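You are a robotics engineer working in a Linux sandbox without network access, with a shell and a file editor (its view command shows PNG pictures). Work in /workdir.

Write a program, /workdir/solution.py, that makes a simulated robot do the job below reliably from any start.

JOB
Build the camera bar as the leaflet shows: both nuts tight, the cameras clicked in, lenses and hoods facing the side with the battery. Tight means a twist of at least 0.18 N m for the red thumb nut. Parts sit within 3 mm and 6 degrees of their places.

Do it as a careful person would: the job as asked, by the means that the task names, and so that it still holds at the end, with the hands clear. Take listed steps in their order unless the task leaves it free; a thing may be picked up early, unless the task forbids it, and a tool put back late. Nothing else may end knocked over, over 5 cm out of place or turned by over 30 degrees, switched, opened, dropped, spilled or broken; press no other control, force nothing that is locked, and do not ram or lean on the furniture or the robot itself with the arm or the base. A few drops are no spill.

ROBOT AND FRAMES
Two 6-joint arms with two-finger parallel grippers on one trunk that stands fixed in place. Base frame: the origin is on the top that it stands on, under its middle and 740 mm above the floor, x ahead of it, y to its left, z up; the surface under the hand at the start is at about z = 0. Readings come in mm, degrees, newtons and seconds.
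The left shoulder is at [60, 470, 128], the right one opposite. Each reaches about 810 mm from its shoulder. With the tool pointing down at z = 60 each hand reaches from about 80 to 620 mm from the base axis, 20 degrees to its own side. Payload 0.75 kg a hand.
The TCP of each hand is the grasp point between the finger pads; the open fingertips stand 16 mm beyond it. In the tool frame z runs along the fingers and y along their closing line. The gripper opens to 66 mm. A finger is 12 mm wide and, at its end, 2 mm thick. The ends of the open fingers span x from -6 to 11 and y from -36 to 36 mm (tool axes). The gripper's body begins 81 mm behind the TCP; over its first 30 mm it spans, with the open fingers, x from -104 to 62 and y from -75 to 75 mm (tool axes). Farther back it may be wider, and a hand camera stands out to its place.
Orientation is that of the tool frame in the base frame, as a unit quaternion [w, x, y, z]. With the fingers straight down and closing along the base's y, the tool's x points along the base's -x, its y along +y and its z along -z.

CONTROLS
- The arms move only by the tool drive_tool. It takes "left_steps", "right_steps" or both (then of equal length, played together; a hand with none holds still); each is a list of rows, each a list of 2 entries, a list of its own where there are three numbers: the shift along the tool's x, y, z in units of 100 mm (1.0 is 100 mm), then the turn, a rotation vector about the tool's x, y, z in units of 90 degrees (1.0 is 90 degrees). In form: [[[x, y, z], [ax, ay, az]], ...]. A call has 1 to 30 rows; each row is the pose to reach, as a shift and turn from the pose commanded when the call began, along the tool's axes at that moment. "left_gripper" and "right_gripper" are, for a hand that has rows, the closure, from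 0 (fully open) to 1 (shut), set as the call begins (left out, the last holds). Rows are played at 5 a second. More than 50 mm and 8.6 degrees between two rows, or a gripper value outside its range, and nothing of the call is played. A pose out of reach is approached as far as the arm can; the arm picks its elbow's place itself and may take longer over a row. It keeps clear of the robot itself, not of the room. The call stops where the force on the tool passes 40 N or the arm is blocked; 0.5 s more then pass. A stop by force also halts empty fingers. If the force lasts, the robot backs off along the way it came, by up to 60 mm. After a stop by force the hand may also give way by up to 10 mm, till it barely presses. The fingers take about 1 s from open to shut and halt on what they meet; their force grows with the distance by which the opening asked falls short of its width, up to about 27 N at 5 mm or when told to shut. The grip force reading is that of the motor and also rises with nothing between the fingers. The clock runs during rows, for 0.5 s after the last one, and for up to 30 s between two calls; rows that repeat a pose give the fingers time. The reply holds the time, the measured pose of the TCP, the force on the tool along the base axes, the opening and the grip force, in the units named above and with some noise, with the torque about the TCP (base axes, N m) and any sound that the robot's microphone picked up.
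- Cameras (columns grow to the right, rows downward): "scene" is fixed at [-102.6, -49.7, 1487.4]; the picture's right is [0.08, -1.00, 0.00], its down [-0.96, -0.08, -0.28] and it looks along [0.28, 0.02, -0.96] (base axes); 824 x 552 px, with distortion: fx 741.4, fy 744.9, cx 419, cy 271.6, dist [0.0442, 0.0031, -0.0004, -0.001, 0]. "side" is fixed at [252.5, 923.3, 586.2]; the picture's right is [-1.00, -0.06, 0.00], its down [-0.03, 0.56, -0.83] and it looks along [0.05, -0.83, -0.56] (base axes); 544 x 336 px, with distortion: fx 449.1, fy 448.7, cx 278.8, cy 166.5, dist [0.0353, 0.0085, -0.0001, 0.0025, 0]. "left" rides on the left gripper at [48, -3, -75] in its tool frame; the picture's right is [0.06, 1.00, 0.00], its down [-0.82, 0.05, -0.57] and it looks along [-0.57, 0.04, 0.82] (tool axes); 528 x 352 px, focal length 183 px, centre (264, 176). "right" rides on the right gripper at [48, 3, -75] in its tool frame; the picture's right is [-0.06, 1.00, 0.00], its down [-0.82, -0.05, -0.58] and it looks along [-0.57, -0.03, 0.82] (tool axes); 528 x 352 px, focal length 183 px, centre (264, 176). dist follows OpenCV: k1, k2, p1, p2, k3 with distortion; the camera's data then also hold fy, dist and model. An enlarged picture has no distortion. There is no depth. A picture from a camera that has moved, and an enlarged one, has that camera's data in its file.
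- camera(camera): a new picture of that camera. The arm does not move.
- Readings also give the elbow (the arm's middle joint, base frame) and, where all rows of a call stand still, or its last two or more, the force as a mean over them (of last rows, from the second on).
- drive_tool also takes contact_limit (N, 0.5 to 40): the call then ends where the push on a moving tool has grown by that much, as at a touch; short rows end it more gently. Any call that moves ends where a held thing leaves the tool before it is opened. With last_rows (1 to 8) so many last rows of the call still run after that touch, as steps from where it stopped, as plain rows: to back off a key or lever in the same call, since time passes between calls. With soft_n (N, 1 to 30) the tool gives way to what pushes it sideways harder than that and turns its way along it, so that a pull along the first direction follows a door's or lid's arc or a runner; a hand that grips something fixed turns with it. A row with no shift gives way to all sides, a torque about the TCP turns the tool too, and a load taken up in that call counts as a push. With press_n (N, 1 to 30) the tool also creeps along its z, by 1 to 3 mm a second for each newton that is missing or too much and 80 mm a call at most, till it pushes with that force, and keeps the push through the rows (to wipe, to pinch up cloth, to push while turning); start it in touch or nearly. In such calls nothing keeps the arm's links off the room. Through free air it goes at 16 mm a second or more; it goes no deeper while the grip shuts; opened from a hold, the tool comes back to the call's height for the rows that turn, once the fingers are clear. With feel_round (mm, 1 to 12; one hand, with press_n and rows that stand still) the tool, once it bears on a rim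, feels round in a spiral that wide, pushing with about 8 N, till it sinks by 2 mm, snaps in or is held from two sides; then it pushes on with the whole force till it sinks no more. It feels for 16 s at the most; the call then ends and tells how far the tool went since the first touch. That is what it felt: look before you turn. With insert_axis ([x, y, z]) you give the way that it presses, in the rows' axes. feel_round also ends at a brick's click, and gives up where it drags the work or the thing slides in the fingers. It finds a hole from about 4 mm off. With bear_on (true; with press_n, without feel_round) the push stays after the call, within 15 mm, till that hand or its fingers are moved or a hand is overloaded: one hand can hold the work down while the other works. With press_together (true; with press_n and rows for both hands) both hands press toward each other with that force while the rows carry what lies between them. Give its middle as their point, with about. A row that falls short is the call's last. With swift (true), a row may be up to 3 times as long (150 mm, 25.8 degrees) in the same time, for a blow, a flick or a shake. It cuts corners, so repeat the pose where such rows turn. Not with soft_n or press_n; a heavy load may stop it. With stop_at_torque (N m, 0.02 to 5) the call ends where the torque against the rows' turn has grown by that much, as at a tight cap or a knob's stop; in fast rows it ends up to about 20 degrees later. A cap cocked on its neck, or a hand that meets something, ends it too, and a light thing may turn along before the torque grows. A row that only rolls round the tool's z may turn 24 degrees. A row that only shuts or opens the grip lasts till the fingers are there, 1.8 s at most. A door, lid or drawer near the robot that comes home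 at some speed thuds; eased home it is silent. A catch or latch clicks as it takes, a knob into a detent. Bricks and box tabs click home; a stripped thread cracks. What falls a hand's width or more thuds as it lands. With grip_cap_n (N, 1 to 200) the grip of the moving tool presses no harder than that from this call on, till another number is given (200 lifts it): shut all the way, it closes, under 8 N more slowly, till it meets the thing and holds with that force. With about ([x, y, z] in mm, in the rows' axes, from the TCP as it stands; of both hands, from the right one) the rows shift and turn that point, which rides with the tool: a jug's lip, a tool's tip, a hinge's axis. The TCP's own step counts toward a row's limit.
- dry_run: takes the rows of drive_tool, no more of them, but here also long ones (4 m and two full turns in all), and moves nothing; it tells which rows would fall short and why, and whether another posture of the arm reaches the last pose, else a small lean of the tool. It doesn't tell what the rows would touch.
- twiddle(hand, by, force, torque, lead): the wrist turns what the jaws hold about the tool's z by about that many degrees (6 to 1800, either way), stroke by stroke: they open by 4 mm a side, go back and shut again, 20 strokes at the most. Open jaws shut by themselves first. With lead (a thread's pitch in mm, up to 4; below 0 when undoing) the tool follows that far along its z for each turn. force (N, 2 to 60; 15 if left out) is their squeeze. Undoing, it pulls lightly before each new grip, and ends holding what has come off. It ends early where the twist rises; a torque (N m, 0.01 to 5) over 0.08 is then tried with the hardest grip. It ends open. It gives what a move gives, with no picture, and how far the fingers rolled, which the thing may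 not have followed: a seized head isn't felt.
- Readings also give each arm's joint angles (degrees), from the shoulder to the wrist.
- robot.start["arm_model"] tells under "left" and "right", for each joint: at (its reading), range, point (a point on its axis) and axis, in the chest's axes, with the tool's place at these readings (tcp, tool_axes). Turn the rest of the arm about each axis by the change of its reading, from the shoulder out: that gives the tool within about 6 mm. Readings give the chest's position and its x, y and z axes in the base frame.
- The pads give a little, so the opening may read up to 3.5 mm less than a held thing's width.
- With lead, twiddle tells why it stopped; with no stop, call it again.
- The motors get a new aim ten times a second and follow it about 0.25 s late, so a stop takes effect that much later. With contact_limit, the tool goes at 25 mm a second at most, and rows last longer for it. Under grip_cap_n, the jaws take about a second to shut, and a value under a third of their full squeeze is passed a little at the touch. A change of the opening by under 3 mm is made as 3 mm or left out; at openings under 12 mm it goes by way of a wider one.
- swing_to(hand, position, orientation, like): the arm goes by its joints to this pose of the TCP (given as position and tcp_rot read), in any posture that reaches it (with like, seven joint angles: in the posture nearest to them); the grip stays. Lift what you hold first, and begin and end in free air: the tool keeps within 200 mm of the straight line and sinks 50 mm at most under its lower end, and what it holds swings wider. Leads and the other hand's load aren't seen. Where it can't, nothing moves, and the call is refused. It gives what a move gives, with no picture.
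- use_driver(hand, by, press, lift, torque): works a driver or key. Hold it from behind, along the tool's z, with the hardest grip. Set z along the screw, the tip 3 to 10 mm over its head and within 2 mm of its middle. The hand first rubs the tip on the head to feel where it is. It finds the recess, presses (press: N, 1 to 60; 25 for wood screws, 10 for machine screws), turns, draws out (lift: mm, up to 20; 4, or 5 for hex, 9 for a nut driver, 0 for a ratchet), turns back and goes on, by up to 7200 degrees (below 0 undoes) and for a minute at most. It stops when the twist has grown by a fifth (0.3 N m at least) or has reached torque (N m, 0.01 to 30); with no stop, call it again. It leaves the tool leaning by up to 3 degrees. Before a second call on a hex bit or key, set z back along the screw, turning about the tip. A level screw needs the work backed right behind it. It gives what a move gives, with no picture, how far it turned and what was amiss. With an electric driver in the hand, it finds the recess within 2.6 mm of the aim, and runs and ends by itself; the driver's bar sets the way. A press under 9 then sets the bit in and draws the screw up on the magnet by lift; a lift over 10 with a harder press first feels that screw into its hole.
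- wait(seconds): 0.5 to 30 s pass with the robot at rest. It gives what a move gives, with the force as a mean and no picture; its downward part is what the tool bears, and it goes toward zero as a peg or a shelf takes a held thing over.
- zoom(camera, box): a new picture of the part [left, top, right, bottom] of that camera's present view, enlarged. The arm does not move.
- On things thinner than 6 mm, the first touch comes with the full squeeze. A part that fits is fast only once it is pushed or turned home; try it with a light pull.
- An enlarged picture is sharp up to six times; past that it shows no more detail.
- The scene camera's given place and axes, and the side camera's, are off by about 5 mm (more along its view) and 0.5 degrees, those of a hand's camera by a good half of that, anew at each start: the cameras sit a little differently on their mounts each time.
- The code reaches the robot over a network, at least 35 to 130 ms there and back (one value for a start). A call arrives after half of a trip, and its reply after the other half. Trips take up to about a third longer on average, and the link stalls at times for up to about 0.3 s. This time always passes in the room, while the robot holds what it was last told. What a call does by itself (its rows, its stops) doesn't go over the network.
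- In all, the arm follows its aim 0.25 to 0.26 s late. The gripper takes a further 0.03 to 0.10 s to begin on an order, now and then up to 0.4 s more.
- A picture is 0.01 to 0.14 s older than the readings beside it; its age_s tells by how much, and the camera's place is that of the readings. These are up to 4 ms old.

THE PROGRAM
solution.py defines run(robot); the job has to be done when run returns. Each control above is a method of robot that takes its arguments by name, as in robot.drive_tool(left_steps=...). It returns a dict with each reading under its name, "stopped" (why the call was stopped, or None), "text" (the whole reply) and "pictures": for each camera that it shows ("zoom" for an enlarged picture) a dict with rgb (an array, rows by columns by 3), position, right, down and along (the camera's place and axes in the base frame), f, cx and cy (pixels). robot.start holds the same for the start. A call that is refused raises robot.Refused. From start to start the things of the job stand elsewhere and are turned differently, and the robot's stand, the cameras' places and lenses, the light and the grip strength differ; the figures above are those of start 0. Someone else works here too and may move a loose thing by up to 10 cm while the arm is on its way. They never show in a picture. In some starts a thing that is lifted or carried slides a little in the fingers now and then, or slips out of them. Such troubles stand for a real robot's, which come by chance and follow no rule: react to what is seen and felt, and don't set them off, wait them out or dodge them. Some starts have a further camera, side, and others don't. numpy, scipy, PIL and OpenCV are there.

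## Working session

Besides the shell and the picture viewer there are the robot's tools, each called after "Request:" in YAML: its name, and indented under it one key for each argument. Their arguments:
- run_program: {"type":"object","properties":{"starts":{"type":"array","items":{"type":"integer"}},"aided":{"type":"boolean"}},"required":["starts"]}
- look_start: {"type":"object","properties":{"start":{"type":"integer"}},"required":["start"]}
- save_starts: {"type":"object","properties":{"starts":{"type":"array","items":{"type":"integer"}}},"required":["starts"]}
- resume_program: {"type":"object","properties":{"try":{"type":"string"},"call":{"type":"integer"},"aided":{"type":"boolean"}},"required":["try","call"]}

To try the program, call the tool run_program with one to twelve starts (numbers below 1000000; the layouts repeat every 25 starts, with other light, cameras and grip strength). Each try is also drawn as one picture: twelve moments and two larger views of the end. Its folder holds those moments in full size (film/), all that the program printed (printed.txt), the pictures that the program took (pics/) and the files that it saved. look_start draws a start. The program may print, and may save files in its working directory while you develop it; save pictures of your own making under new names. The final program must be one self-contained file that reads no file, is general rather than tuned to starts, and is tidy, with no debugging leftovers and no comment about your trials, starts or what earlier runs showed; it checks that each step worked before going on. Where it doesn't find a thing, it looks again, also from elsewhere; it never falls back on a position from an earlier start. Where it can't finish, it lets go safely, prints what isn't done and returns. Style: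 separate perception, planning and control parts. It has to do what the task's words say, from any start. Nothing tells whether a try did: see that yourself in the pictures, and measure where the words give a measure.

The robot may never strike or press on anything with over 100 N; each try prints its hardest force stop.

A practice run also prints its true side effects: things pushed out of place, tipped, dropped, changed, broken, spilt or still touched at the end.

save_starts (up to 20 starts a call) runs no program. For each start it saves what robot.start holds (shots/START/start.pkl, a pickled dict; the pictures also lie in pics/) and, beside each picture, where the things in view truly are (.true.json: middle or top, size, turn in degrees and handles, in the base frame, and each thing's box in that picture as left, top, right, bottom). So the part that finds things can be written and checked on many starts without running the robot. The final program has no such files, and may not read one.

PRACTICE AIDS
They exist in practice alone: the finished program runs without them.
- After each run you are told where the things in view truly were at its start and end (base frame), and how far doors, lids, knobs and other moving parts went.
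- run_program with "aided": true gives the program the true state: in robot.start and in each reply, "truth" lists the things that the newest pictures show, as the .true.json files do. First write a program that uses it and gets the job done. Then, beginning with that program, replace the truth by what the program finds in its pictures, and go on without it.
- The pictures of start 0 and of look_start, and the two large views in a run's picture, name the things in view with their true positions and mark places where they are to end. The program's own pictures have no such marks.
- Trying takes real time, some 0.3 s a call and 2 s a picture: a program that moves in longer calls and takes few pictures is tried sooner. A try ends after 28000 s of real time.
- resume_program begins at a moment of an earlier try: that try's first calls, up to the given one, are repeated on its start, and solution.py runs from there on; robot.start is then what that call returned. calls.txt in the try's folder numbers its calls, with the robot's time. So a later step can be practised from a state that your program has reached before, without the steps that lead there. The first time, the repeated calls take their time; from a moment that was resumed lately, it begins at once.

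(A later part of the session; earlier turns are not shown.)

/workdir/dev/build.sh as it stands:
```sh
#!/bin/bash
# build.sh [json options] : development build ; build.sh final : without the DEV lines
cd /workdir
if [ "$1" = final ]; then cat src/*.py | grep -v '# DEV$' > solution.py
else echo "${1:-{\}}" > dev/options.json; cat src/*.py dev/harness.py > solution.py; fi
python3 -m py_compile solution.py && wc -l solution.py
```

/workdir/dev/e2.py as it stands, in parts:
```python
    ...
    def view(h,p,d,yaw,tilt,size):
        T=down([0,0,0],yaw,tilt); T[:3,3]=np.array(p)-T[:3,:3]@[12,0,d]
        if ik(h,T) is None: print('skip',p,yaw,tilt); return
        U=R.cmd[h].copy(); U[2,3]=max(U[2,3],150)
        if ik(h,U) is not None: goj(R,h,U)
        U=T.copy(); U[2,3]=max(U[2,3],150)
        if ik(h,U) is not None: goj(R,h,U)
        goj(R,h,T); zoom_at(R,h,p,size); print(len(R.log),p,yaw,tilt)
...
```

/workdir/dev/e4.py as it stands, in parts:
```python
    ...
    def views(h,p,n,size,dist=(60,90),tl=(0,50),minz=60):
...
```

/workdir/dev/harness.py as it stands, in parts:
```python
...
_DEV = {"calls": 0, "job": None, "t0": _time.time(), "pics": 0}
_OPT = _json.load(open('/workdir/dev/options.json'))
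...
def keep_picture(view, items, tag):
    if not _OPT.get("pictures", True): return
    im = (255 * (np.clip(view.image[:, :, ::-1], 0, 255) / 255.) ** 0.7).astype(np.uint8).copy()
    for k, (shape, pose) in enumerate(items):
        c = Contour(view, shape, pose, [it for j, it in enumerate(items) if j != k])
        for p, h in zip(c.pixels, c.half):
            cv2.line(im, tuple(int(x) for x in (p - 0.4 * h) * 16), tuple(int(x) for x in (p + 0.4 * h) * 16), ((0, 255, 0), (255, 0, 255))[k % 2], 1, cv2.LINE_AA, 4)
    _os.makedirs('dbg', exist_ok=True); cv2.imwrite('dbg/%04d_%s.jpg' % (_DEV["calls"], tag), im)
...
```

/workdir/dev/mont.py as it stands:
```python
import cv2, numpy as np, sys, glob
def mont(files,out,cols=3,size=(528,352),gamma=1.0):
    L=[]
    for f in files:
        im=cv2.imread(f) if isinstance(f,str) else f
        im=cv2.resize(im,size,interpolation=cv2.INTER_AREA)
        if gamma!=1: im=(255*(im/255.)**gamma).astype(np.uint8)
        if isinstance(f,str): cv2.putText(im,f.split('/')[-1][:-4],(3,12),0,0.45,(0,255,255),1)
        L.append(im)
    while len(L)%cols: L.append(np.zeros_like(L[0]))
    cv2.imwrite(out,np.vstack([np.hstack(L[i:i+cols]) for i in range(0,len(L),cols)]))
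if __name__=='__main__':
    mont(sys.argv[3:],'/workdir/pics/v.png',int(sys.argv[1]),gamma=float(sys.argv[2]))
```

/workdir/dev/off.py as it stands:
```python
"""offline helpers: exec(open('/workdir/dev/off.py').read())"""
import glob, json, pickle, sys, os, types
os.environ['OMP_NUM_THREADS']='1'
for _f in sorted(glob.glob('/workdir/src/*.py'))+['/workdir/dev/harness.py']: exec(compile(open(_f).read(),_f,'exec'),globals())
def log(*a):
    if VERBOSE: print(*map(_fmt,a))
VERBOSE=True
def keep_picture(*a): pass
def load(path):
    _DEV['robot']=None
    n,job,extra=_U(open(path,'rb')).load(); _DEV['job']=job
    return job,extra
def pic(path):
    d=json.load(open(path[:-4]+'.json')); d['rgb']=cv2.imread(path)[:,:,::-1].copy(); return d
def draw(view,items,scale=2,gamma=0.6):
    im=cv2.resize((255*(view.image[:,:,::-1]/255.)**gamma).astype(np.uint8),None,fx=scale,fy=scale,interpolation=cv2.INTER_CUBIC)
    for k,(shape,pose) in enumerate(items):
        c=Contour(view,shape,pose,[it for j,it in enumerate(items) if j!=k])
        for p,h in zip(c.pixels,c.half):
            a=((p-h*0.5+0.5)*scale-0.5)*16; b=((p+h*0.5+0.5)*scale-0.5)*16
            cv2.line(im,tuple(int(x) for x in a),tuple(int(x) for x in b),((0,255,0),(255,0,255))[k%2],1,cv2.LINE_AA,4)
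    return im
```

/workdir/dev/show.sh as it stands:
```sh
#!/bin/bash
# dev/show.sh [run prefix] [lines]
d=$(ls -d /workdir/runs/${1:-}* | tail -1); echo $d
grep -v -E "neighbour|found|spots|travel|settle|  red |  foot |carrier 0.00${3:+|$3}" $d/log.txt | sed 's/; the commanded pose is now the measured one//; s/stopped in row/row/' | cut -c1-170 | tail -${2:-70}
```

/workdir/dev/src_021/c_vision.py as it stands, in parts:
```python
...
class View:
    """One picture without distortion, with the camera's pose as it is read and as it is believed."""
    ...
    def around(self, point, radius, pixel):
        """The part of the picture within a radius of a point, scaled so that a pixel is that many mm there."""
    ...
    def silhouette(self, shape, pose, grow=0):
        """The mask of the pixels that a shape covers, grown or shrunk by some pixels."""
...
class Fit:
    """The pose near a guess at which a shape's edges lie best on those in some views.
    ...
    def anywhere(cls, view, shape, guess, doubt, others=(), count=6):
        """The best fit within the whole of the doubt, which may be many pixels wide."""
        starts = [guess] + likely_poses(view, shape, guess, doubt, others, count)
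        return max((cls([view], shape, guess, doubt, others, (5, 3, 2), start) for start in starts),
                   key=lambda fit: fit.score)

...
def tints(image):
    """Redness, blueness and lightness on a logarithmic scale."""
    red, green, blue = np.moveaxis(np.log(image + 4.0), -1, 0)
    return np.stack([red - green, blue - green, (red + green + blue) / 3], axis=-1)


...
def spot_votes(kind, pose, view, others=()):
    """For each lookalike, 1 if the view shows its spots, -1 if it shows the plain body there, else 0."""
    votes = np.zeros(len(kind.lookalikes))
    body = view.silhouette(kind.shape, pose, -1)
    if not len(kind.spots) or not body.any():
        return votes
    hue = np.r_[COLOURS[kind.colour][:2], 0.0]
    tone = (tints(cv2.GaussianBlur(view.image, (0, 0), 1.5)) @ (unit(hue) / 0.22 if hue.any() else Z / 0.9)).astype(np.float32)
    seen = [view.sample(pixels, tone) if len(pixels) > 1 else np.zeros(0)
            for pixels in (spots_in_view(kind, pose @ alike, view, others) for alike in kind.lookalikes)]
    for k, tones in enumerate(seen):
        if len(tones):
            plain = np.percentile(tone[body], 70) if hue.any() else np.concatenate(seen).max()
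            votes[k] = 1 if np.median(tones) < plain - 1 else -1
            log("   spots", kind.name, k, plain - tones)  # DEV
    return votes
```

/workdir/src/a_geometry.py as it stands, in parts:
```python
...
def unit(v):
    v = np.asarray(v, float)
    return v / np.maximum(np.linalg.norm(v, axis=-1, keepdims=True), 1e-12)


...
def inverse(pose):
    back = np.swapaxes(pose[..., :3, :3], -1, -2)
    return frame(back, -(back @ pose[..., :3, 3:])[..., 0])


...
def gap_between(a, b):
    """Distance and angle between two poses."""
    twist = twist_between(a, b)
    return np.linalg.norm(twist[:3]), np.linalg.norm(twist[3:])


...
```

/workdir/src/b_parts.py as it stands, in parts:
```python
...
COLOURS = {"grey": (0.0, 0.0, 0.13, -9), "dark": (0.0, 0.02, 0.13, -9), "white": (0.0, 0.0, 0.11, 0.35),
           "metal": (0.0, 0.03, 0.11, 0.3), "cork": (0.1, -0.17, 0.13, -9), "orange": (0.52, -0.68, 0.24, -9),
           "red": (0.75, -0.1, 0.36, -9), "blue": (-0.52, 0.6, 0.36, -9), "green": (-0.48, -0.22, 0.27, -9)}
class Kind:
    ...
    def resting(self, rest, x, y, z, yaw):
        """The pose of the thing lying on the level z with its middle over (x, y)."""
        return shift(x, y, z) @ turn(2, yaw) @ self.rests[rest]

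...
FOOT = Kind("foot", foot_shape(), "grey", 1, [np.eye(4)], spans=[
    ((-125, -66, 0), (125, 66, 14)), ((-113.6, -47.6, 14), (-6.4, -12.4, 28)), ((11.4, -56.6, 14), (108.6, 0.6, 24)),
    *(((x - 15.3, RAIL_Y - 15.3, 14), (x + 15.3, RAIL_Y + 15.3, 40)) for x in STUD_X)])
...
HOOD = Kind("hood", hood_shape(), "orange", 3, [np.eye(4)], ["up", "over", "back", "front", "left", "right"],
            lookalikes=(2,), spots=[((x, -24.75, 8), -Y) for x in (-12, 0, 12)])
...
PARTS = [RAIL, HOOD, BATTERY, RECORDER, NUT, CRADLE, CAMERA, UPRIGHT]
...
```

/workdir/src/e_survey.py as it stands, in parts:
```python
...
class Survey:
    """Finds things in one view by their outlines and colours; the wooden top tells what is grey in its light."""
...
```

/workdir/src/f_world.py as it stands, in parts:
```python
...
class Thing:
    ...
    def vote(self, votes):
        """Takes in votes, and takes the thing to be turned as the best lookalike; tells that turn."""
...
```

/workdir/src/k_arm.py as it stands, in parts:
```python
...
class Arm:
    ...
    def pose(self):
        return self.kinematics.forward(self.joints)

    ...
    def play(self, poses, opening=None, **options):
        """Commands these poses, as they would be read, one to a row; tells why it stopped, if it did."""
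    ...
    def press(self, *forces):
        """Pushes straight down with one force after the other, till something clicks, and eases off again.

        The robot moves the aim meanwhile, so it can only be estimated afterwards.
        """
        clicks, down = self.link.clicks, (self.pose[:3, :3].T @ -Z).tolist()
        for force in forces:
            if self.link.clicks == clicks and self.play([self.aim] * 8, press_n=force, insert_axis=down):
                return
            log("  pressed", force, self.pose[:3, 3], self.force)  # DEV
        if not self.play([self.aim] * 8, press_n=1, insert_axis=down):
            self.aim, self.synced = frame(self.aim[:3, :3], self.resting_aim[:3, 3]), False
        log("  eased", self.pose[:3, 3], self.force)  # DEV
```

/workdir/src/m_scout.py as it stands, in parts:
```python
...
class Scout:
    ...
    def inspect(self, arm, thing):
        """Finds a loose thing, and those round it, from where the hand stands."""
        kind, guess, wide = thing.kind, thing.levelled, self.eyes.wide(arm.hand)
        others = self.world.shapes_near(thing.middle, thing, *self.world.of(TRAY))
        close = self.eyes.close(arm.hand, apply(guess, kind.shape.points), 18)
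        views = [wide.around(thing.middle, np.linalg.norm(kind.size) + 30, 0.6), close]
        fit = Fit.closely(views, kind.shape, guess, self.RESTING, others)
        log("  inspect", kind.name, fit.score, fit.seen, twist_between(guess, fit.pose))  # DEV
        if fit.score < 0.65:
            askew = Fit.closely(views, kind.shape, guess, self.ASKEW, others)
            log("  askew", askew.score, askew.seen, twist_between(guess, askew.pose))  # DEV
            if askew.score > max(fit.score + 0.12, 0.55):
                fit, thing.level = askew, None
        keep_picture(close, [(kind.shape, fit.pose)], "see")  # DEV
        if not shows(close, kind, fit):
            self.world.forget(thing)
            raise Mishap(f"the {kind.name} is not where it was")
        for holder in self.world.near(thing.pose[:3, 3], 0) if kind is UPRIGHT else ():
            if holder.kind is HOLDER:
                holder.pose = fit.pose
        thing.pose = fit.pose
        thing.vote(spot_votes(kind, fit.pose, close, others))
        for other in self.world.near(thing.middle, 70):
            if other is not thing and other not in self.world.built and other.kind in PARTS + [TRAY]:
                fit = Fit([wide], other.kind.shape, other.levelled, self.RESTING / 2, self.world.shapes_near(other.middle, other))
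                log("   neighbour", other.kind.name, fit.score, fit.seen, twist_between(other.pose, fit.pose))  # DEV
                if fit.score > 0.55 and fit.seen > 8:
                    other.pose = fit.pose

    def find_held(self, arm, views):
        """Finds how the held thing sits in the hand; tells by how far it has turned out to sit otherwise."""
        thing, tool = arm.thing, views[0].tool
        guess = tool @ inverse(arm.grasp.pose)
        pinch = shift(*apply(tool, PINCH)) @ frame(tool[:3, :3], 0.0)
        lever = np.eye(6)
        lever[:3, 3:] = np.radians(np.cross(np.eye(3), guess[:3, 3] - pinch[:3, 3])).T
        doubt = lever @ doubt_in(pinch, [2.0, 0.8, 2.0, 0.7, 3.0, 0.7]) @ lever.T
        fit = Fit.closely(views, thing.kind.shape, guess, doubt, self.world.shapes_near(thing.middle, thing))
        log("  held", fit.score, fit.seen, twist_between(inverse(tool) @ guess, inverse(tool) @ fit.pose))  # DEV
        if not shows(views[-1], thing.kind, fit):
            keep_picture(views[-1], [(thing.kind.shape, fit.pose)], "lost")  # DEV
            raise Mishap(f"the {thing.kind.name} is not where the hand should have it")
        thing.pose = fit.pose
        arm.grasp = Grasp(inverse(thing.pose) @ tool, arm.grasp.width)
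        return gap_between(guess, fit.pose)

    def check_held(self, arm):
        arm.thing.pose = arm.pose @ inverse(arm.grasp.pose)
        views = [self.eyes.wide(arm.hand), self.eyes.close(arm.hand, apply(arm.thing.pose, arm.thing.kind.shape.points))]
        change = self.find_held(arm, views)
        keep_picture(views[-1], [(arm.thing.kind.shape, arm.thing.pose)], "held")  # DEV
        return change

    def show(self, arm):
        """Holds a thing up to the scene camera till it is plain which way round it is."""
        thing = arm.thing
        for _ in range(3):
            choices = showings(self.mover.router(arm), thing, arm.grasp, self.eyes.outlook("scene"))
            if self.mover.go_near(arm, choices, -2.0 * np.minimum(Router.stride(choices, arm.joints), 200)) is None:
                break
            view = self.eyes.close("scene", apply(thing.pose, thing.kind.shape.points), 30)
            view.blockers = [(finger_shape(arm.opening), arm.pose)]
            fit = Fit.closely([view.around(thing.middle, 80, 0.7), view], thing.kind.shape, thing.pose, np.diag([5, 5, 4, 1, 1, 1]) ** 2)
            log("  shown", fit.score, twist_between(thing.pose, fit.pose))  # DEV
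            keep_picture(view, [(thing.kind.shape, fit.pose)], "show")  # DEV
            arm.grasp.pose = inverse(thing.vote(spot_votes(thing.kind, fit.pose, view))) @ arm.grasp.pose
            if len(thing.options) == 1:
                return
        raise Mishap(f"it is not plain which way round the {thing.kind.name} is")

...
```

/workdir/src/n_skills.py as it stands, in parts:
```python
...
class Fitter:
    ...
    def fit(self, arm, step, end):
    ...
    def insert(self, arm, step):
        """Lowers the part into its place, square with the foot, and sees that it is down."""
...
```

```bash
cd /workdir; dev/show.sh 024 400 'refine|review' | cut -c1-150 | head -150; ls runs/024_start3/state
```

```text
/workdir/runs/024_start3
 642 == checkpoint camera sim 1370 s, real 0 s, cpu 0 s
 642   plan camera [319.66 -541.96 14.01] right cost 9.8 relay tilt 0/0 end [139 40 14] w 52
 647   inspect camera 0.84 91.34 [0.53 1.1 0.96 -0.11 -0.06 0.09]
 647   plan camera [320.23 -540.84 15.03] right cost 9.9 relay tilt 0/0 end [139 40 14] w 52
 650   inspect camera 0.84 91.67 [0.12 -0.2 0.62 0.02 -0 0.04]
 652   grip 51.10 52.00 [0.5 0.69 0.34 0.17 -0.07 -0.41]
 655   held 0.82 85.36 [-1.34 0.05 0.17 -0.06 -0.22 0.13]
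 657   shown 0.84 [-0.36 5.55 3.27 -0.54 -0.19 -0.37]
 657   plan camera [191.36 -191.71 777.42] right cost 9.6 relay tilt -/0 end [177 44 14] w 52
 660   held 0.85 85.59 [-0.09 0.11 -0.15 -0.48 0.31 -0.05]
 666   inspect camera 0.86 91.27 [1.41 0.35 0.35 0.07 0.11 0.07]
 666   plan camera [150.41 59.15 14.43] left cost 6.6 relay tilt 44/44 end [150 60 0] w 52
 673   inspect camera 0.14 82.41 [0.56 -10.55 0.28 -0.03 0.01 -0.08]
 673   askew 0.23 83.88 [-5.07 -11.39 11.97 0.93 0.11 -1.59]
 673 MISHAP the camera is not where it was
 685 == checkpoint camera sim 1455 s, real 95 s, cpu 21 s
 685   plan camera [135.47 -10.17 13.97] left cost 9.8 relay tilt 0/0 end [114 127 14] w 52
 689   inspect camera 0.84 92.49 [-0.77 -0.42 1.35 -0.05 -0.11 -0.44]
 689   plan camera [134.58 -10.79 15.41] left cost 10.0 relay tilt 0/0 end [114 127 14] w 52
 692   inspect camera 0.83 91.43 [-0.01 0.13 1.19 0.02 -0.11 -0.01]
 696   grip 51.10 52.00 [-0.89 0.24 -0.18 0.18 0.12 -0.1]
 699   held 0.84 90.74 [-0.72 -0 -2.71 -0.14 0.17 0.17]
 701   shown 0.84 [-2.54 5.94 0.73 -0.79 -0.51 -0.1]
 701   plan camera [201.15 139.08 822.18] left cost 9.6 relay tilt -/0 end [83 136 14] w 52
 705   held 0.84 89.47 [0.04 -0.03 0.15 -0.37 -0.06 -0]
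 711   inspect camera 0.79 91.34 [1.28 -0.26 1.42 0.06 -0.06 -0.04]
 711   plan camera [111.46 118.63 15.44] left cost 6.6 relay tilt 44/44 end [130 60 0] w 52
 715   inspect camera 0.83 90.88 [-0.11 -0.98 1.34 0.17 0.4 0]
 715   plan camera [111.35 117.64 15.11] left cost 6.7 relay tilt 45/44 end [130 60 0] w 52
 718   inspect camera 0.78 92.23 [-0.02 0.2 1.09 0.09 0.14 -0.11]
 721   grip 51.10 52.00 [0.25 -0.02 -0.46 -0.1 -0.09 0.07]
 724   held 0.85 86.67 [-0.38 -0.13 -0.12 -0.04 -0.52 -0.09]
 727   held 0.83 87.60 [-0.12 -0.14 0.16 0.06 -0.1 -0.05]
 733   inspect camera 0.85 92.99 [1.35 -0.05 0.77 0.22 -0.04 -0.38]
 733   plan camera [131.51 59.8 31.77] right cost 0.0 last tilt 0/0 end [209 -127 138] w 52
 739   inspect camera 0.84 86.36 [-0.37 -0.45 0.41 -0.1 0.08 0.36]
 739   plan camera [131.18 59.41 31.41] right cost 0.2 last tilt 0/0 end [209 -127 138] w 52
 742   inspect camera 0.84 85.70 [-0.13 0.01 0.69 -0.09 0.03 0.02]
 746   grip 51.10 52.00 [-0.49 -0.37 -2.87 -0.09 -0.01 0.25]
 749   held 0.85 92.89 [-1.78 0.06 0.21 0.16 0.1 -0]
 749   plan camera [130.71 60.64 59.78] right cost 0.1 last tilt -/0 end [209 -127 138] w 52
 750 == checkpoint over camera sim 1600 s, real 236 s, cpu 54 s
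 752   held 0.85 78.27 [-0.06 0.01 0.19 0 -0.2 -0.01]
 752   build 0.46 555.77 [0.06 -0.43 -2.09 0.19 0.27 0.14]
 752   line up 1.83 0.81
 756   landed [0 0] [-0.72 0.99 -2.39] [-0.4 0.4 3.4]
 757   landed [0 0] [-0.94 0.35 -6.38] [-0.7 2.3 8.5]
 760   held 0.83 80.94 [-0.32 -0.15 0.01 0.18 -0.42 -0.09]
 760   build 0.74 285.62 [0.22 -0.33 0.64 -0.36 -0.01 -0.11]
 760   down [0.51 0.68 1.41 1.49 -0.13 -0.33] [-0.1 1.8 19.9]
 761   pressed 16 [208.91 -128.73 186.75] [-0.9 0 17.2]
 762     ! drive_tool None ['heard: snap']
 762   pressed 24 [208.33 -129.34 185.85] [-3.4 -1.3 28.5]
 762   pressed 30 [208.33 -129.34 185.85] [-3.4 -1.3 28.5]
 763   eased [208.69 -129.62 186.46] [-2.7 -3.1 2.9]
 766 == checkpoint hood sim 1624 s, real 278 s, cpu 56 s
 766   plan hood [159.5 -299.22 13.38] right cost 0.6 last tilt 10/9 end [425 -86 174] w 58.8
 766   plan hood [267.12 -358.27 17.51] right cost 0.7 last tilt 9/9 end [425 -86 174] w 58.8
 766   plan hood [360.13 -344.33 18.11] right cost 0.5 last tilt 10/9 end [425 -86 174] w 58.8
 769   inspect hood 0.87 113.29 [1.45 -0.47 -0.37 -0.14 0.18 0.9]
 769   plan hood [361.63 -344.77 17.13] right cost 0.7 last tilt 10/9 end [425 -86 174] w 58.8
 772   inspect hood 0.87 115.30 [0.04 -0.1 -0.34 -0.09 0.27 -0.03]
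 775   grip 58.00 58.80 [0.12 -0.37 0.21 0.2 0.03 0.12]
 778   held 0.87 112.05 [0.34 0.25 0.42 -0.07 0.11 -0.01]
 780   shown 0.79 [1.6 0.33 -3.07 -1.11 0.27 -0.33]
 780   plan hood [499.06 -186.31 130.07] right cost 0.3 last tilt -/9 end [425 -86 174] w 58.8
 781 == checkpoint over hood sim 1650 s, real 303 s, cpu 57 s
 783   held 0.87 121.11 [0.18 -0.01 0.04 0.04 0.23 -0.03]
 783   build 0.54 502.96 [-0.52 0.29 0.46 0.66 -0.38 -0.13]
 783   line up 3.21 0.57
 786   held 0.87 115.25 [-0.09 -0.02 -0.01 -0.03 0 -0.01]
 786   build 0.54 516.08 [-0.08 0.03 -0.33 -0 -0.02 0.06]
 786   line up 0.21 0.44
 792   landed [0 0] [0.3 -0.64 -6] [10.7 10.6 4.7]
 795   held 0.86 94.87 [0.05 0.04 -0.03 0.12 0.1 0.03]
 795   build 0.60 602.14 [0.9 -0.1 1.9 0.14 -0.47 -0.1]
 795   down [1.23 1.36 -2.14 0.74 0.93 -2.96] [9.5 8.6 6.7]
 799   build 0.63 602.73 [-0.6 0.31 -1.26 0.12 0.31 0.06]
 799   seat 0.87 100.23 [-1.37 -0.15 -0.46 -1.21 -0.77 -2.88]
 799 == checkpoint hood sim 1671 s, real 332 s, cpu 61 s
 799   plan hood [159.5 -299.22 13.38] right cost 0.6 last tilt 10/9 end [316 -105 176] w 58.8
 799   plan hood [267.65 -358 17.48] right cost 0.4 last tilt 0/0 end [316 -105 176] w 58.8
 802   inspect hood 0.84 148.57 [-0.1 -0.16 0.29 0 0.08 0.06]
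 802   plan hood [267.56 -358.15 17.79] right cost 0.4 last tilt 0/0 end [316 -105 176] w 58.8
 805   inspect hood 0.83 157.17 [0.19 0.13 -0.05 -0 0.07 -0.02]
 809   grip 58.00 58.80 [0.97 0.18 0.61 -0.01 -0.2 -0.09]
 812   held 0.71 162.39 [-1.3 0.26 0.47 0.07 0.11 0.22]
 814   shown 0.80 [1.08 2.16 0.07 -0.5 -0.95 -0.16]
 814   plan hood [371.18 -323.07 465.35] right cost 0.1 last tilt -/1 end [316 -105 176] w 58.8
 815 == checkpoint over hood sim 1697 s, real 356 s, cpu 63 s
 817   held 0.69 162.16 [0.01 -0.04 -0 -0.03 -0.08 -0]
 817   build 0.64 596.41 [0.25 -0.45 0.47 0.08 -0.1 0.04]
 817   line up 0.91 0.42
 819   landed [0 0] [0.15 -0.02 -7.02] [5.2 9.7 4.7]
 822   held 0.77 129.94 [-0.11 0.03 0.09 -0.07 -0.26 -0.15]
 822   build 0.77 432.04 [0.02 -0.03 -0.13 -0.21 0.05 0.03]
 822   down [0.25 -0.08 -1.21 0.58 -0.15 -2.81] [4.9 7.9 5.8]
 826   build 0.77 451.39 [-0.09 0.03 -0.02 0.23 0 -0.01]
 826   seat 0.81 139.41 [-0.2 -0.23 -0.96 -0.25 -0.26 -2.8]
 826 == checkpoint hood sim 1709 s, real 375 s, cpu 66 s
 826   plan hood [159.5 -299.22 13.38] right cost 0.6 last tilt 10/9 end [208 -122 174] w 58.8
 830   inspect hood 0.70 142.33 [0.15 -0.01 0.26 -0.44 0.89 0.05]
 830   plan hood [159.86 -299.12 13.76] right cost 0.7 last tilt 10/9 end [208 -122 174] w 58.8
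 833   inspect hood 0.68 141.25 [0.22 0.02 0.05 -0.37 0.86 -0.03]
 836   grip 58.00 58.80 [-0.05 -0.09 0.35 0.01 -0 0.14]
 839   held 0.64 141.20 [-2.55 0.17 1.2 0.41 -1.16 0.24]
 841   shown 0.66 [-0.1 1.98 2.18 -1.78 -0.74 0.11]
 841   plan hood [274.66 -91.21 378.95] right cost 0.4 last tilt -/8 end [208 -122 174] w 58.8
 842 == checkpoint over hood sim 1744 s, real 406 s, cpu 68 s
 844   held 0.60 135.78 [-3.94 -1.14 4.33 -0.13 -3.48 -0.04]
 844   build 0.70 417.44 [-0.33 0.52 -0.05 0.03 0.12 0.08]
 844   line up 3.49 2.61
 847   held 0.59 139.02 [-1.33 -0.48 1.26 0.11 -1.19 0.07]
 847   build 0.69 405.97 [0.06 -0.18 0.34 0 -0.03 0]
 847   line up 0.82 1.21
 849   landed [0 0] [-0.02 0.79 -2.84] [4.6 7.2 2.9]
 850   landed [0 0] [-0.14 0.33 -5.65] [3.4 7.3 3.3]
 853   held 0.68 119.05 [5.36 1.64 -5.57 -0.49 4.81 -0.28]
 853   build 0.70 354.21 [0.36 0.19 -0.57 -0.41 -0.07 -0.08]
 853   down [1.6 -4.76 7.17 -3.49 0.1 -0.42] [0.7 2.1 18.6]
 854   pressed 12 [209.22 -131.05 205.81] [0.2 1.4 15.3]
 855   eased [208.73 -133.67 206.19] [-0.5 -3.1 1]
 857   held 0.73 122.85 [0.08 -0.01 -0.06 0.24 0.07 0.14]
 857   build 0.68 329.49 [-0.42 0.31 0.59 0.58 0.22 0.11]
 857   down [0.74 -6.56 7.15 -5.02 -0.04 -0.55] [-0.5 -3.1 1]
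 857 MISHAP the hood does not go down
 870 == checkpoint hood sim 1773 s, real 458 s, cpu 72 s
 870   plan hood [420.34 -427.38 805.31] right cost 1.5 last tilt -/8 end [208 -120 173] w 58.8
 870   plan hood [420.34 -427.38 805.31] right cost 1.5 last tilt -/8 end [208 -120 173] w 58.8
 871 == checkpoint over hood sim 1781 s, real 464 s, cpu 73 s
 873   held 0.69 136.99 [-0.39 0.03 0.43 0 -0.46 -0.04]
 873   build 0.74 440.99 [0.26 -0.6 0.42 0.23 0.1 -0.1]
 873   line up 2.04 0.40
 876   landed [0 0] [0.15 1.32 -3.2] [-1.2 -0.9 3.4]
 879   held 0.67 117.59 [0.16 -0.04 -0.27 0.1 0.17 0.09]
 879   build 0.72 401.48 [0.65 -0.12 -1.01 -0.53 -0.24 -0.05]
 879   down [0.33 2.88 8.07 2.17 0.47 -0.49] [-1.4 0.4 22.5]
 880   pressed 12 [208.29 -125.4 205.9] [-1.7 -0.9 19]
 881   eased [208.68 -126.89 206.13] [-1.7 -1.8 6]
 883   held 0.66 122.23 [0.09 -0.01 -0.09 0.07 0.09 0.04]
 883   build 0.72 365.02 [-0.07 0.16 0.48 0.59 0.24 0.03]
 883   down [0.13 1.83 7.95 0.32 0.24 -0.35] [-1.7 -1.8 6]
 883 MISHAP the hood does not go down
 896 == checkpoint hood sim 1807 s, real 519 s, cpu 76 s
 896   plan hood [422.79 -425.83 800.46] right cost 2.7 last tilt -/8 end [208 -120 173] w 58.8
 896   plan hood [422.79 -425.83 800.46] right cost 2.7 last tilt -/8 end [208 -120 173] w 58.8
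 897 == checkpoint over hood sim 1815 s, real 527 s, cpu 76 s
 899   held 0.70 140.93 [0.05 0.04 -0.03 -0.22 0.03 -0.17]
 899   build 0.74 437.19 [0.3 -0.51 0.44 0.27 0.03 -0.03]
1014.pkl
1015.pkl
1045.pkl
1046.pkl
642.pkl
685.pkl
750.pkl
766.pkl
781.pkl
799.pkl
815.pkl
826.pkl
842.pkl
870.pkl
871.pkl
896.pkl
897.pkl
927.pkl
928.pkl
953.pkl
977.pkl
```

View /workdir/runs/024_start3/film.png

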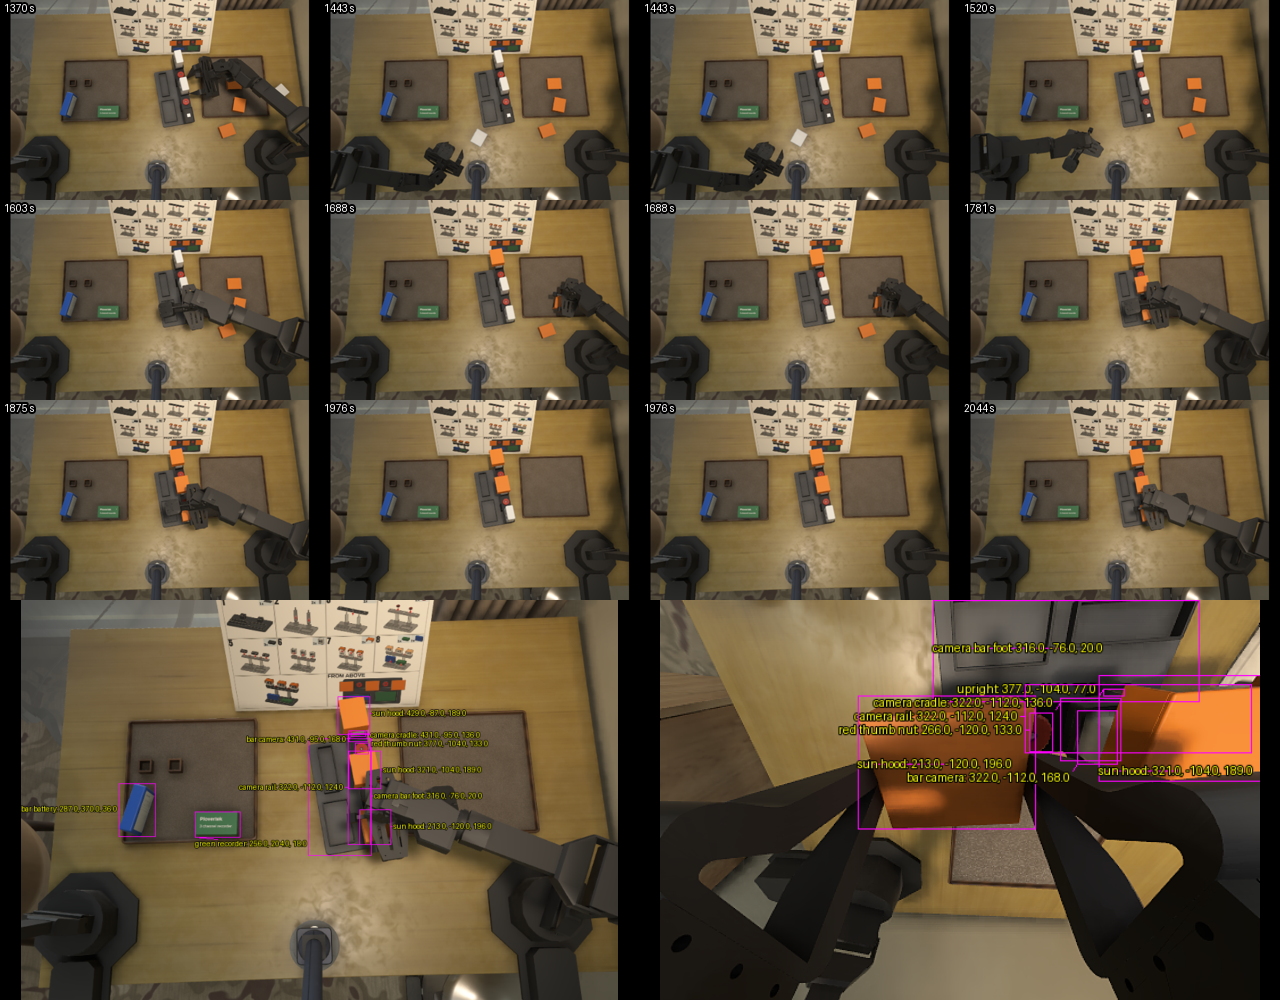

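```bash
cd /workdir/runs/024_start3; grep "spots hood" log.txt; python3 ../../dev/mont.py 3 1 dbg/0772_see.jpg dbg/0805_see.jpg dbg/0833_see.jpg dbg/0780_show.jpg dbg/0814_show.jpg dbg/0841_show.jpg dbg/0778_held.jpg dbg/0812_held.jpg dbg/0839_held.jpg
```

```text
 780    spots hood 0 [5.83 5.82 5.79]
 814    spots hood 0 [3.33 3.2 3.28]
 830    spots hood 1 [1.01 0.51]
 833    spots hood 1 [1.18 0.74 1]
 841    spots hood 0 [1.28 1.25 1.25]
```

View /workdir/pics/v.png

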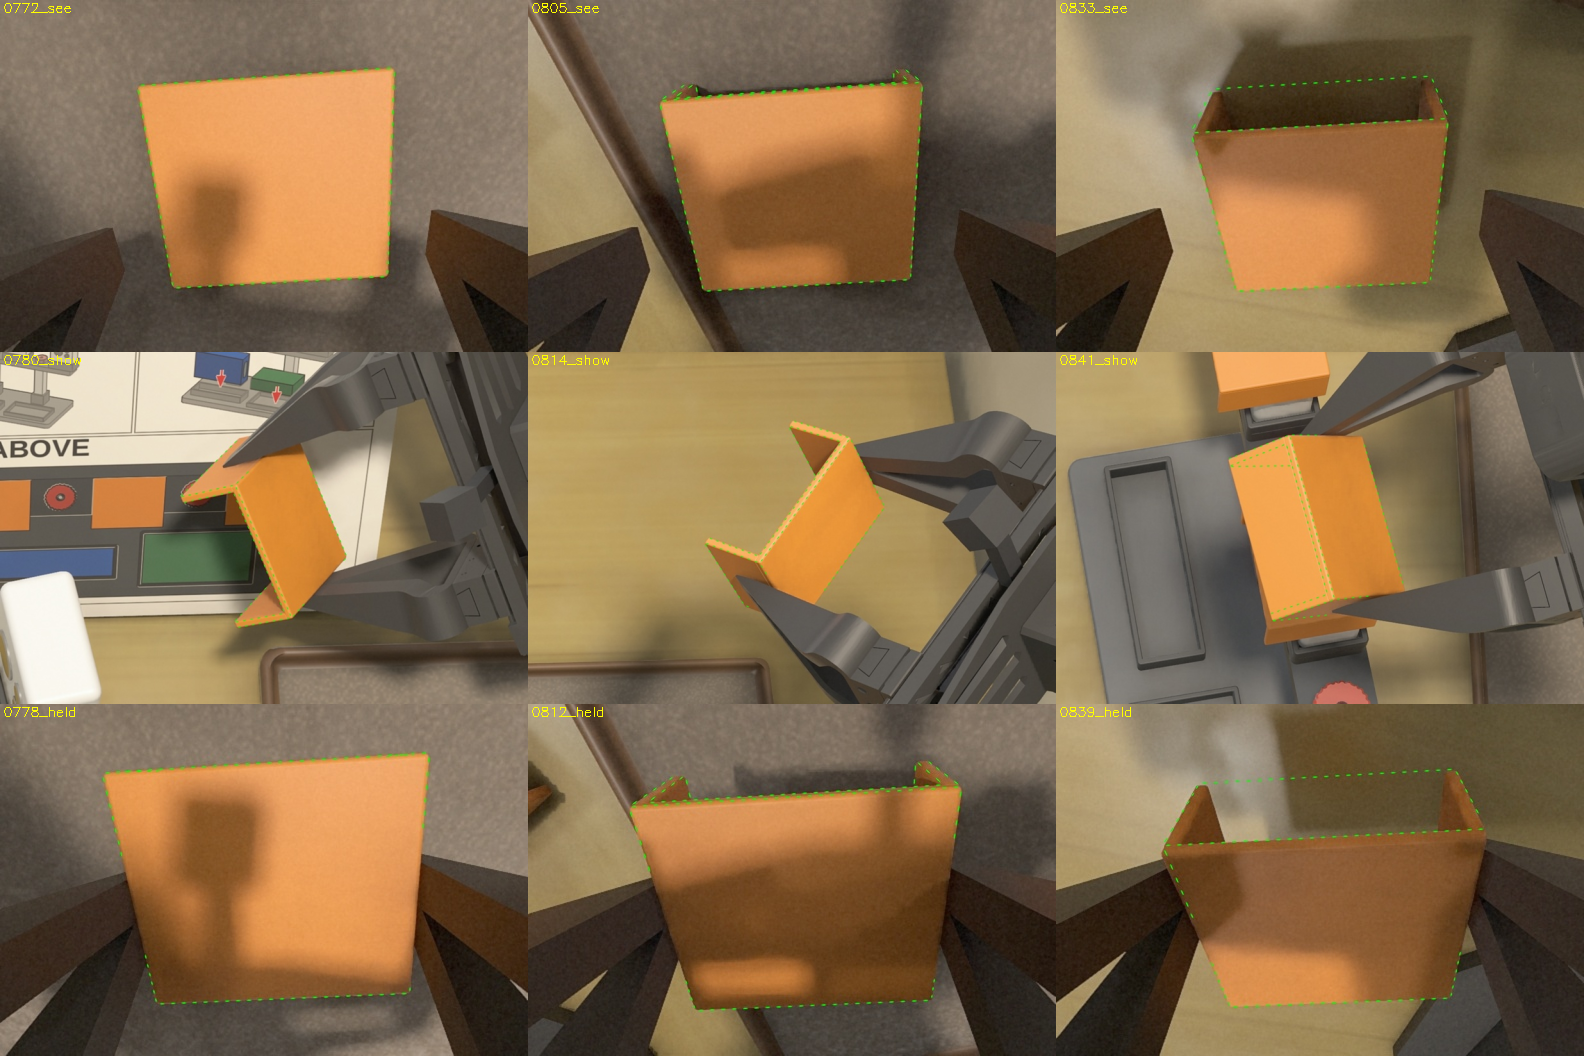

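```bash
cd /workdir; python3 - <<'E'
def sub(p, old, new, n=1):
    s=open(p).read(); assert s.count(old)>=1, (p, old); open(p,'w').write(s.replace(old,new) if n==0 else s.replace(old,new,n))
def between(p, a, b, new):
    s=open(p).read(); i=s.index(a); j=s.index(b,i) if b else len(s); open(p,'w').write(s[:i]+new+s[j:])
p='dev/harness.py'
sub(p,'''    if not _OPT.get("pictures", True): return
''','''    if not _OPT.get("pictures", True): return
    if tag in _OPT.get("views", ()):
        _os.makedirs('views', exist_ok=True); d = dict(vars(view), image=view.image.round().astype(np.uint8), blockers=[(s.corners, p) for s, p in view.blockers])
        _pickle.dump((d, [(next((k.name for k in PARTS + [FOOT] if k.shape is s), None), p) for s, p in items]), open('views/%04d_%s.pkl' % (_DEV["calls"], tag), 'wb'))
''')
E
cat > dev/t26.py <<'E'
exec(open('/workdir/dev/off.py').read())
import re
d='runs/024_start3/'
calls=[l.split() for l in open(d+'calls.txt')]
print(calls[:3], calls[-2:]); print(sorted(os.listdir(d+'pics'))[:6], len(os.listdir(d+'pics')))
for name,boxes in (('0833_see',dict(body=(200,160,330,260),extra=(190,103,340,120),ring=(420,60,500,160),ring2=(20,250,100,340))),
                   ('0839_held',dict(body=(200,170,380,280),extra=(200,90,370,125),ring=(200,20,380,55))),
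                   ('0841_show',dict(body=(265,110,310,200),extra=(205,130,235,220),ring=(130,130,170,250))),
                   ('0812_held',dict(body=(150,110,380,260),extra=(200,70,370,82),ring=(200,20,380,45)))):
    im=cv2.imread(d+'dbg/'+name+'.jpg')[:,:,::-1].astype(np.float32); im=255*(im/255)**(1/0.7); t=tints(im)
    print(name,{k:np.median(t[b[1]:b[3],b[0]:b[2]].reshape(-1,3),0).round(2).tolist() for k,b in boxes.items()})
E
python3 dev/t26.py
```

```text
[['1', '1.4', 's', 'swing_to'], ['2', '7.0', 's', 'drive_tool'], ['3', '7.8', 's', 'swing_to']] [['1059', '2044.3', 's', 'camera'], ['1060', '2044.4', 's', 'zoom']]
['1004_right.json', '1004_right.png', '1005_zoom.json', '1005_zoom.png', '1008_right.json', '1008_right.png'] 410
0833_see {'body': [0.5699999928474426, -0.7300000190734863, 4.610000133514404], 'extra': [0.4000000059604645, -0.8100000023841858, 2.9800000190734863], 'ring': [0.18000000715255737, -0.5400000214576721, 3.890000104904175], 'ring2': [0.41999998688697815, -0.5899999737739563, 2.890000104904175]}
0839_held {'body': [0.5799999833106995, -0.7599999904632568, 4.119999885559082], 'extra': [0.23999999463558197, -0.6100000143051147, 3.799999952316284], 'ring': [0.28999999165534973, -0.6600000262260437, 3.819999933242798]}
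0841_show {'body': [0.15000000596046448, -0.3499999940395355, 4.28000020980835], 'extra': [0.029999999329447746, -0.07999999821186066, 4.570000171661377], 'ring': [0.03999999910593033, -0.07999999821186066, 4.420000076293945]}
0812_held {'body': [0.6200000047683716, -0.9300000071525574, 3.75], 'extra': [0.1599999964237213, -0.18000000715255737, 3.640000104904175], 'ring': [0.18000000715255737, -0.20000000298023224, 4.389999866485596]}
```

```bash
cd /workdir; python3 - <<'E'
def sub(p, old, new, n=1):
    s=open(p).read(); assert s.count(old)>=1, (p, old); open(p,'w').write(s.replace(old,new) if n==0 else s.replace(old,new,n))
def between(p, a, b, new):
    s=open(p).read(); i=s.index(a); j=s.index(b,i) if b else len(s); open(p,'w').write(s[:i]+new+s[j:])
p='src/c_vision.py'
s=open(p).read()
s+='''

def wall_votes(kind, pose, view, others=()):
    """For each lookalike of a hood, 1 if edges and colour both show its back wall, -1 if both deny it, else 0."""
    redness, free = tints(cv2.GaussianBlur(view.image, (0, 0), 1.0))[..., 0], np.ones(view.size[::-1], bool)
    for shape, at in view.blockers:
        free &= ~view.silhouette(shape, at, 2)
    poses = [pose @ alike for alike in kind.lookalikes]
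    inner, outer = ([view.silhouette(kind.shape, at, grow) for at in poses] for grow in (-3, 3))
    scores = [Fit([view], kind.shape, at, np.diag([0.5] * 3 + [0.5] * 3) ** 2, others, (3, 2)).score for at in poses]
    votes = np.zeros(2)
    for k in (0, 1):
        wall = inner[k] & ~outer[1 - k] & free
        beside = (cv2.dilate(wall.astype(np.uint8), np.ones((41, 41))) > 0) & ~outer[0] & ~outer[1] & free
        if min(wall.sum(), beside.sum()) > 150:
            own, body, ground = (np.median(redness[part]) for part in (wall, inner[0] & inner[1] & free, beside))
            share, lead = (own - ground) / max(body - ground, 1e-3), scores[k] - scores[1 - k]
            log("   wall", k, wall.sum(), own, body, ground, share, lead)  # DEV
            if body - ground > 0.12:
                votes[k] = int(share > 0.55 and lead > 0.02) - int(share < 0.4 and lead < -0.02)
    return votes


def votes_in(view, kind, pose, others=()):
    """How well each of a kind's lookalikes suits a view."""
    return (wall_votes if kind is HOOD else spot_votes)(kind, pose, view, others)
'''
open(p,'w').write(s)
sub(p,'''    hue = np.r_[COLOURS[kind.colour][:2], 0.0]
''','''    hue = np.r_[COLOURS[kind.colour][:2], 0.0]
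''')
p='src/m_scout.py'
sub(p,'thing.vote(spot_votes(kind, fit.pose, close, others))','thing.vote(votes_in(close, kind, fit.pose, others))')
sub(p,'thing.vote(spot_votes(thing.kind, fit.pose, view))','thing.vote(votes_in(view, thing.kind, fit.pose))')
sub(p,'''        keep_picture(views[-1], [(arm.thing.kind.shape, arm.thing.pose)], "held")  # DEV
        return change
''','''        keep_picture(views[-1], [(arm.thing.kind.shape, arm.thing.pose)], "held")  # DEV
        arm.grasp.pose = inverse(arm.thing.vote(votes_in(views[-1], arm.thing.kind, arm.thing.pose))) @ arm.grasp.pose
''')
sub(p,'        change = self.find_held(arm, views)\n','        self.find_held(arm, views)\n')
sub(p,'''        """Finds how the held thing sits in the hand; tells by how far it has turned out to sit otherwise."""''','''        """Finds how the held thing sits in the hand."""''')
sub(p,'''        return gap_between(guess, fit.pose)
''','')
sub('src/k_arm.py','''            if self.link.clicks == clicks and self.play([self.aim] * 8, press_n=force, insert_axis=down):
                return
            log("  pressed", force, self.pose[:3, 3], self.force)  # DEV
''','''            if self.play([self.aim] * 8, press_n=force, insert_axis=down):
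                return
            log("  pressed", force, self.pose[:3, 3], self.force)  # DEV
            if self.link.clicks > clicks:
                break
''')
E
cat > dev/t27.py <<'E'
exec(open('/workdir/dev/off.py').read())
sys.path.insert(0,'dev'); import data
M=pickle.load(open('dev/mosaics.pkl','rb')); print(type(M), len(M), type(M[0]) if isinstance(M,list) else list(M)[:3])
E
python3 dev/t27.py; cat dev/t14.py | head -30
```

```text
<class 'dict'> 12 [0, 26, 27]
from data import *
import time
import util
_o=open
def _open(f,*a):
    import io
    t=_o(f,*a)
    if not f.endswith('e_survey.py'): return t
    return io.StringIO(t.read().replace('        stands_out =','        STAT[id(fit.pose)]=(fit.pose,fit.score,hue[whole&free].mean(),hue[ring].mean(),np.median(light[whole&free])-np.median(light[ring]))\n        stands_out ='))
util.open=_open
g=loadsrc(); STAT=g['STAT']={}; globals().update(g); ROWS=[]
D=pickle.load(open('mosaics.pkl','rb')); START=pickle.load(open('/workdir/shots/0/start.pkl','rb')); KIN={h:Kinematics(h,START) for h in HANDS}
G=Boxes.between(((-30,-60,-70),(30,60,16)),((-25,-76,-96),(25,76,-70)),((-110,-25,-200),(60,25,-70)))
ims=[]
for k in map(int,sys.argv[1:]):
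    t0=time.time(); m,tr=D[k]; v=View(m); trays=[]
    for h,s in(('left',1),('right',-1)): v.blockers+=[(KIN[h].body(np.array([-8.*s,-5,35,0,30,0]),G).shape(),np.eye(4)),(KIN[h].base().shape(),np.eye(4))]
    v.blockers.append((Boxes.between(((-50,-50,0),(50,50,30))).shape(),np.eye(4)))
    def level(p): return 4. if any((np.abs(apply(inverse(t),p)[:2])<140).all() for t in trays) else 0.
    S=Survey(v,level); out=[]; cs=[]
    L=S.leaflet(); out.append('leaf %s'%(None if L is None else L[:3,3].round()))
    for kind in [FOOT,TRAY]+PARTS:
        t1=time.time(); f=S.find(kind,kind.count,['front','up','left'] if kind is CAMERA else ['up'])
        if kind is TRAY: trays+=f
        ts=[t for t in tr if t['kind']==kind.name]; txt=''
        seen=[]
        for mk,P in S.marked:
            c=apply(P,kind.middle)
            if any(np.linalg.norm(c-o)<25 for o in seen) or len(seen)>kind.count: continue
            seen.append(c)
```

```bash
cd /workdir; cat > dev/t27.py <<'E'
exec(open('/workdir/dev/off.py').read())
M=pickle.load(open('dev/mosaics.pkl','rb'))
for k,(m,tr) in M.items():
    v=View(m); S=Survey(v,lambda p:0.)
    for t in tr:
        if t['kind']=='hood':
            c=np.array(t['centre']); P=HOOD.resting('up',c[0],c[1],c[2]-13.5,t['yaw'])
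            w=v.around(c,90,0.4); f=Fit.anywhere(w,HOOD.shape,P,np.diag([8,8,.2,.05,.05,2])**2)
            print(k,'%.2f'%f.score, 'facing %.2f'%(unit(v.pose[:3,3]-c)@-f.pose[:3,1]), end=''); r=wall_votes(HOOD,f.pose,w); print('  ->',r)
E
python3 dev/t27.py | paste -s -d' ' | sed 's/\] /]\n/g'
```

```text
0 0.81 facing 0.09  -> [0. 0.]
0 0.79 facing 0.30   wall 1 1022 0.15 0.60 0.15 0.01 -0.08   -> [ 0. -1.]
0 0.82 facing -0.34   wall 0 1284 0.66 0.61 0.16 1.12 0.10   -> [1. 0.]
26 0.83 facing -0.23   wall 0 615 0.67 0.61 0.24 1.18 0.05   -> [1. 0.]
26 0.82 facing 0.12  -> [0. 0.]
26 0.36 facing 0.18   wall 1 319 0.13 0.14 0.14 -8.63 -0.06   -> [0. 0.]
27 0.85 facing -0.10  -> [0. 0.]
27 0.73 facing 0.07  -> [0. 0.]
27 0.80 facing -0.07  -> [0. 0.]
28 0.83 facing 0.13  -> [0. 0.]
28 0.81 facing 0.15  -> [0. 0.]
28 0.77 facing 0.40   wall 1 1526 0.19 0.58 0.13 0.12 -0.09   -> [ 0. -1.]
29 0.85 facing -0.11  -> [0. 0.]
29 0.73 facing -0.10  -> [0. 0.]
29 0.74 facing -0.15   wall 0 169 0.55 0.50 0.16 1.14 0.02   -> [1. 0.]
30 0.79 facing -0.09  -> [0. 0.]
30 0.80 facing -0.35   wall 0 1158 0.66 0.66 0.22 0.99 0.08   -> [1. 0.]
30 0.81 facing 0.11  -> [0. 0.]
31 0.80 facing -0.28   wall 0 941 0.50 0.45 0.05 1.10 0.06   -> [1. 0.]
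31 0.77 facing 0.35   wall 1 1379 0.04 0.47 0.04 0.00 -0.07   -> [ 0. -1.]
31 0.79 facing 0.28   wall 1 850 0.03 0.45 0.03 0.00 -0.10   -> [ 0. -1.]
32 0.82 facing -0.20   wall 0 419 0.57 0.52 0.18 1.15 0.05   -> [1. 0.]
32 0.82 facing -0.23   wall 0 646 0.55 0.56 0.17 0.98 0.06   -> [1. 0.]
32 0.66 facing 0.16   wall 1 322 0.25 0.62 0.22 0.06 -0.07   -> [ 0. -1.]
33 0.80 facing 0.23   wall 1 499 0.14 0.50 0.11 0.07 0.02   -> [0. 0.]
33 0.80 facing 0.13  -> [0. 0.]
33 0.79 facing 0.28   wall 1 956 0.14 0.55 0.11 0.06 -0.09   -> [ 0. -1.]
34 0.17 facing 0.02  -> [0. 0.]
34 0.82 facing -0.09  -> [0. 0.]
34 0.77 facing 0.04  -> [0. 0.]
35 0.84 facing -0.22   wall 0 418 0.55 0.54 0.17 1.03 0.06   -> [1. 0.]
35 0.84 facing -0.18   wall 0 422 0.51 0.57 0.18 0.85 0.03   -> [1. 0.]
35 0.77 facing -0.25   wall 0 671 0.55 0.55 0.17 0.98 0.06   -> [1. 0.]
36 0.83 facing 0.13  -> [0. 0.]
36 0.81 facing -0.28   wall 0 953 0.63 0.52 0.22 1.37 0.06   -> [1. 0.]
36 0.81 facing -0.24   wall 0 803 0.65 0.55 0.22 1.31 0.07   -> [1. 0.]
```

```bash
cd /workdir; dev/build.sh '{"resume":"/workdir/runs/024_start3/state/826.pkl","views":["held","show","see"]}'
```

```text
2658 solution.py
```

Request:
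resume_program:
  try: "024_start3"
  call: 826

```text
start 3: the program ran to its end; ended at 2077 s after 241 calls; force stops 0; side effects: cb battery is still touched; picture: runs/025_start3/film.png
truly, at the start (base frame, mm): camera bar foot middle [316.0, -76.0, 20.0], turned -172.0 degrees; upright middle [390.0, 365.0, 67.0], turned -90.0 degrees; upright middle [390.0, 300.0, 67.0], turned -90.0 degrees; camera rail middle [462.0, 265.0, 15.0], turned -90.0 degrees; camera cradle middle [126.0, 46.0, 10.0], turned -82.0 degrees; sun hood middle [163.0, -299.0, 14.0], turned 107.0 degrees; camera cradle middle [435.0, -457.0, 14.0], turned -168.0 degrees; sun hood middle [365.0, -345.0, 18.0], turned -90.0 degrees; camera cradle middle [73.0, -250.0, 10.0], turned -146.0 degrees; sun hood middle [271.0, -358.0, 18.0], turned 166.0 degrees; bar battery middle [287.0, 370.0, 36.0], turned -106.0 degrees; green recorder middle [256.0, 204.0, 18.0], turned -92.0 degrees; red thumb nut middle [355.0, 213.0, 12.0], turned -161.0 degrees; red thumb nut middle [214.0, 452.0, 8.0], turned -39.0 degrees; bar camera middle [560.0, -419.0, 14.0], turned -134.0 degrees; bar camera middle [454.0, -309.0, 18.0], turned -21.0 degrees
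truly, at the end (base frame, mm): camera bar foot middle [316.0, -76.0, 20.0], turned -172.0 degrees; upright middle [266.0, -120.0, 77.0], turned -174.0 degrees; upright middle [377.0, -104.0, 77.0], turned 96.0 degrees; camera rail middle [322.0, -112.0, 124.0], turned 9.0 degrees; camera cradle middle [431.0, -95.0, 136.0], turned 9.0 degrees; sun hood middle [213.0, -121.0, 189.0], turned -172.0 degrees; camera cradle middle [214.0, -128.0, 136.0], turned 8.0 degrees; sun hood middle [429.0, -88.0, 189.0], turned -172.0 degrees; camera cradle middle [322.0, -112.0, 136.0], turned 9.0 degrees; sun hood middle [321.0, -104.0, 189.0], turned -172.0 degrees; bar battery middle [439.0, -425.0, 808.0], turned -82.0 degrees; green recorder middle [253.0, -57.0, 28.0], turned -172.0 degrees; red thumb nut middle [377.0, -104.0, 133.0], turned 84.0 degrees; red thumb nut middle [266.0, -120.0, 133.0], turned 7.0 degrees; bar camera middle [431.0, -95.0, 168.0], turned -171.0 degrees; bar camera middle [322.0, -112.0, 168.0], turned -171.0 degrees
Mishap: there is no way for the battery.
Mishap: there is no way for the battery.
Mishap: there is no way for the battery.
Mishap: there is no way for the battery.
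Mishap: there is no way for the battery.
Mishap: there is no way for the battery.
Mishap: there is no way for the battery.
Not done: no try has worked
```

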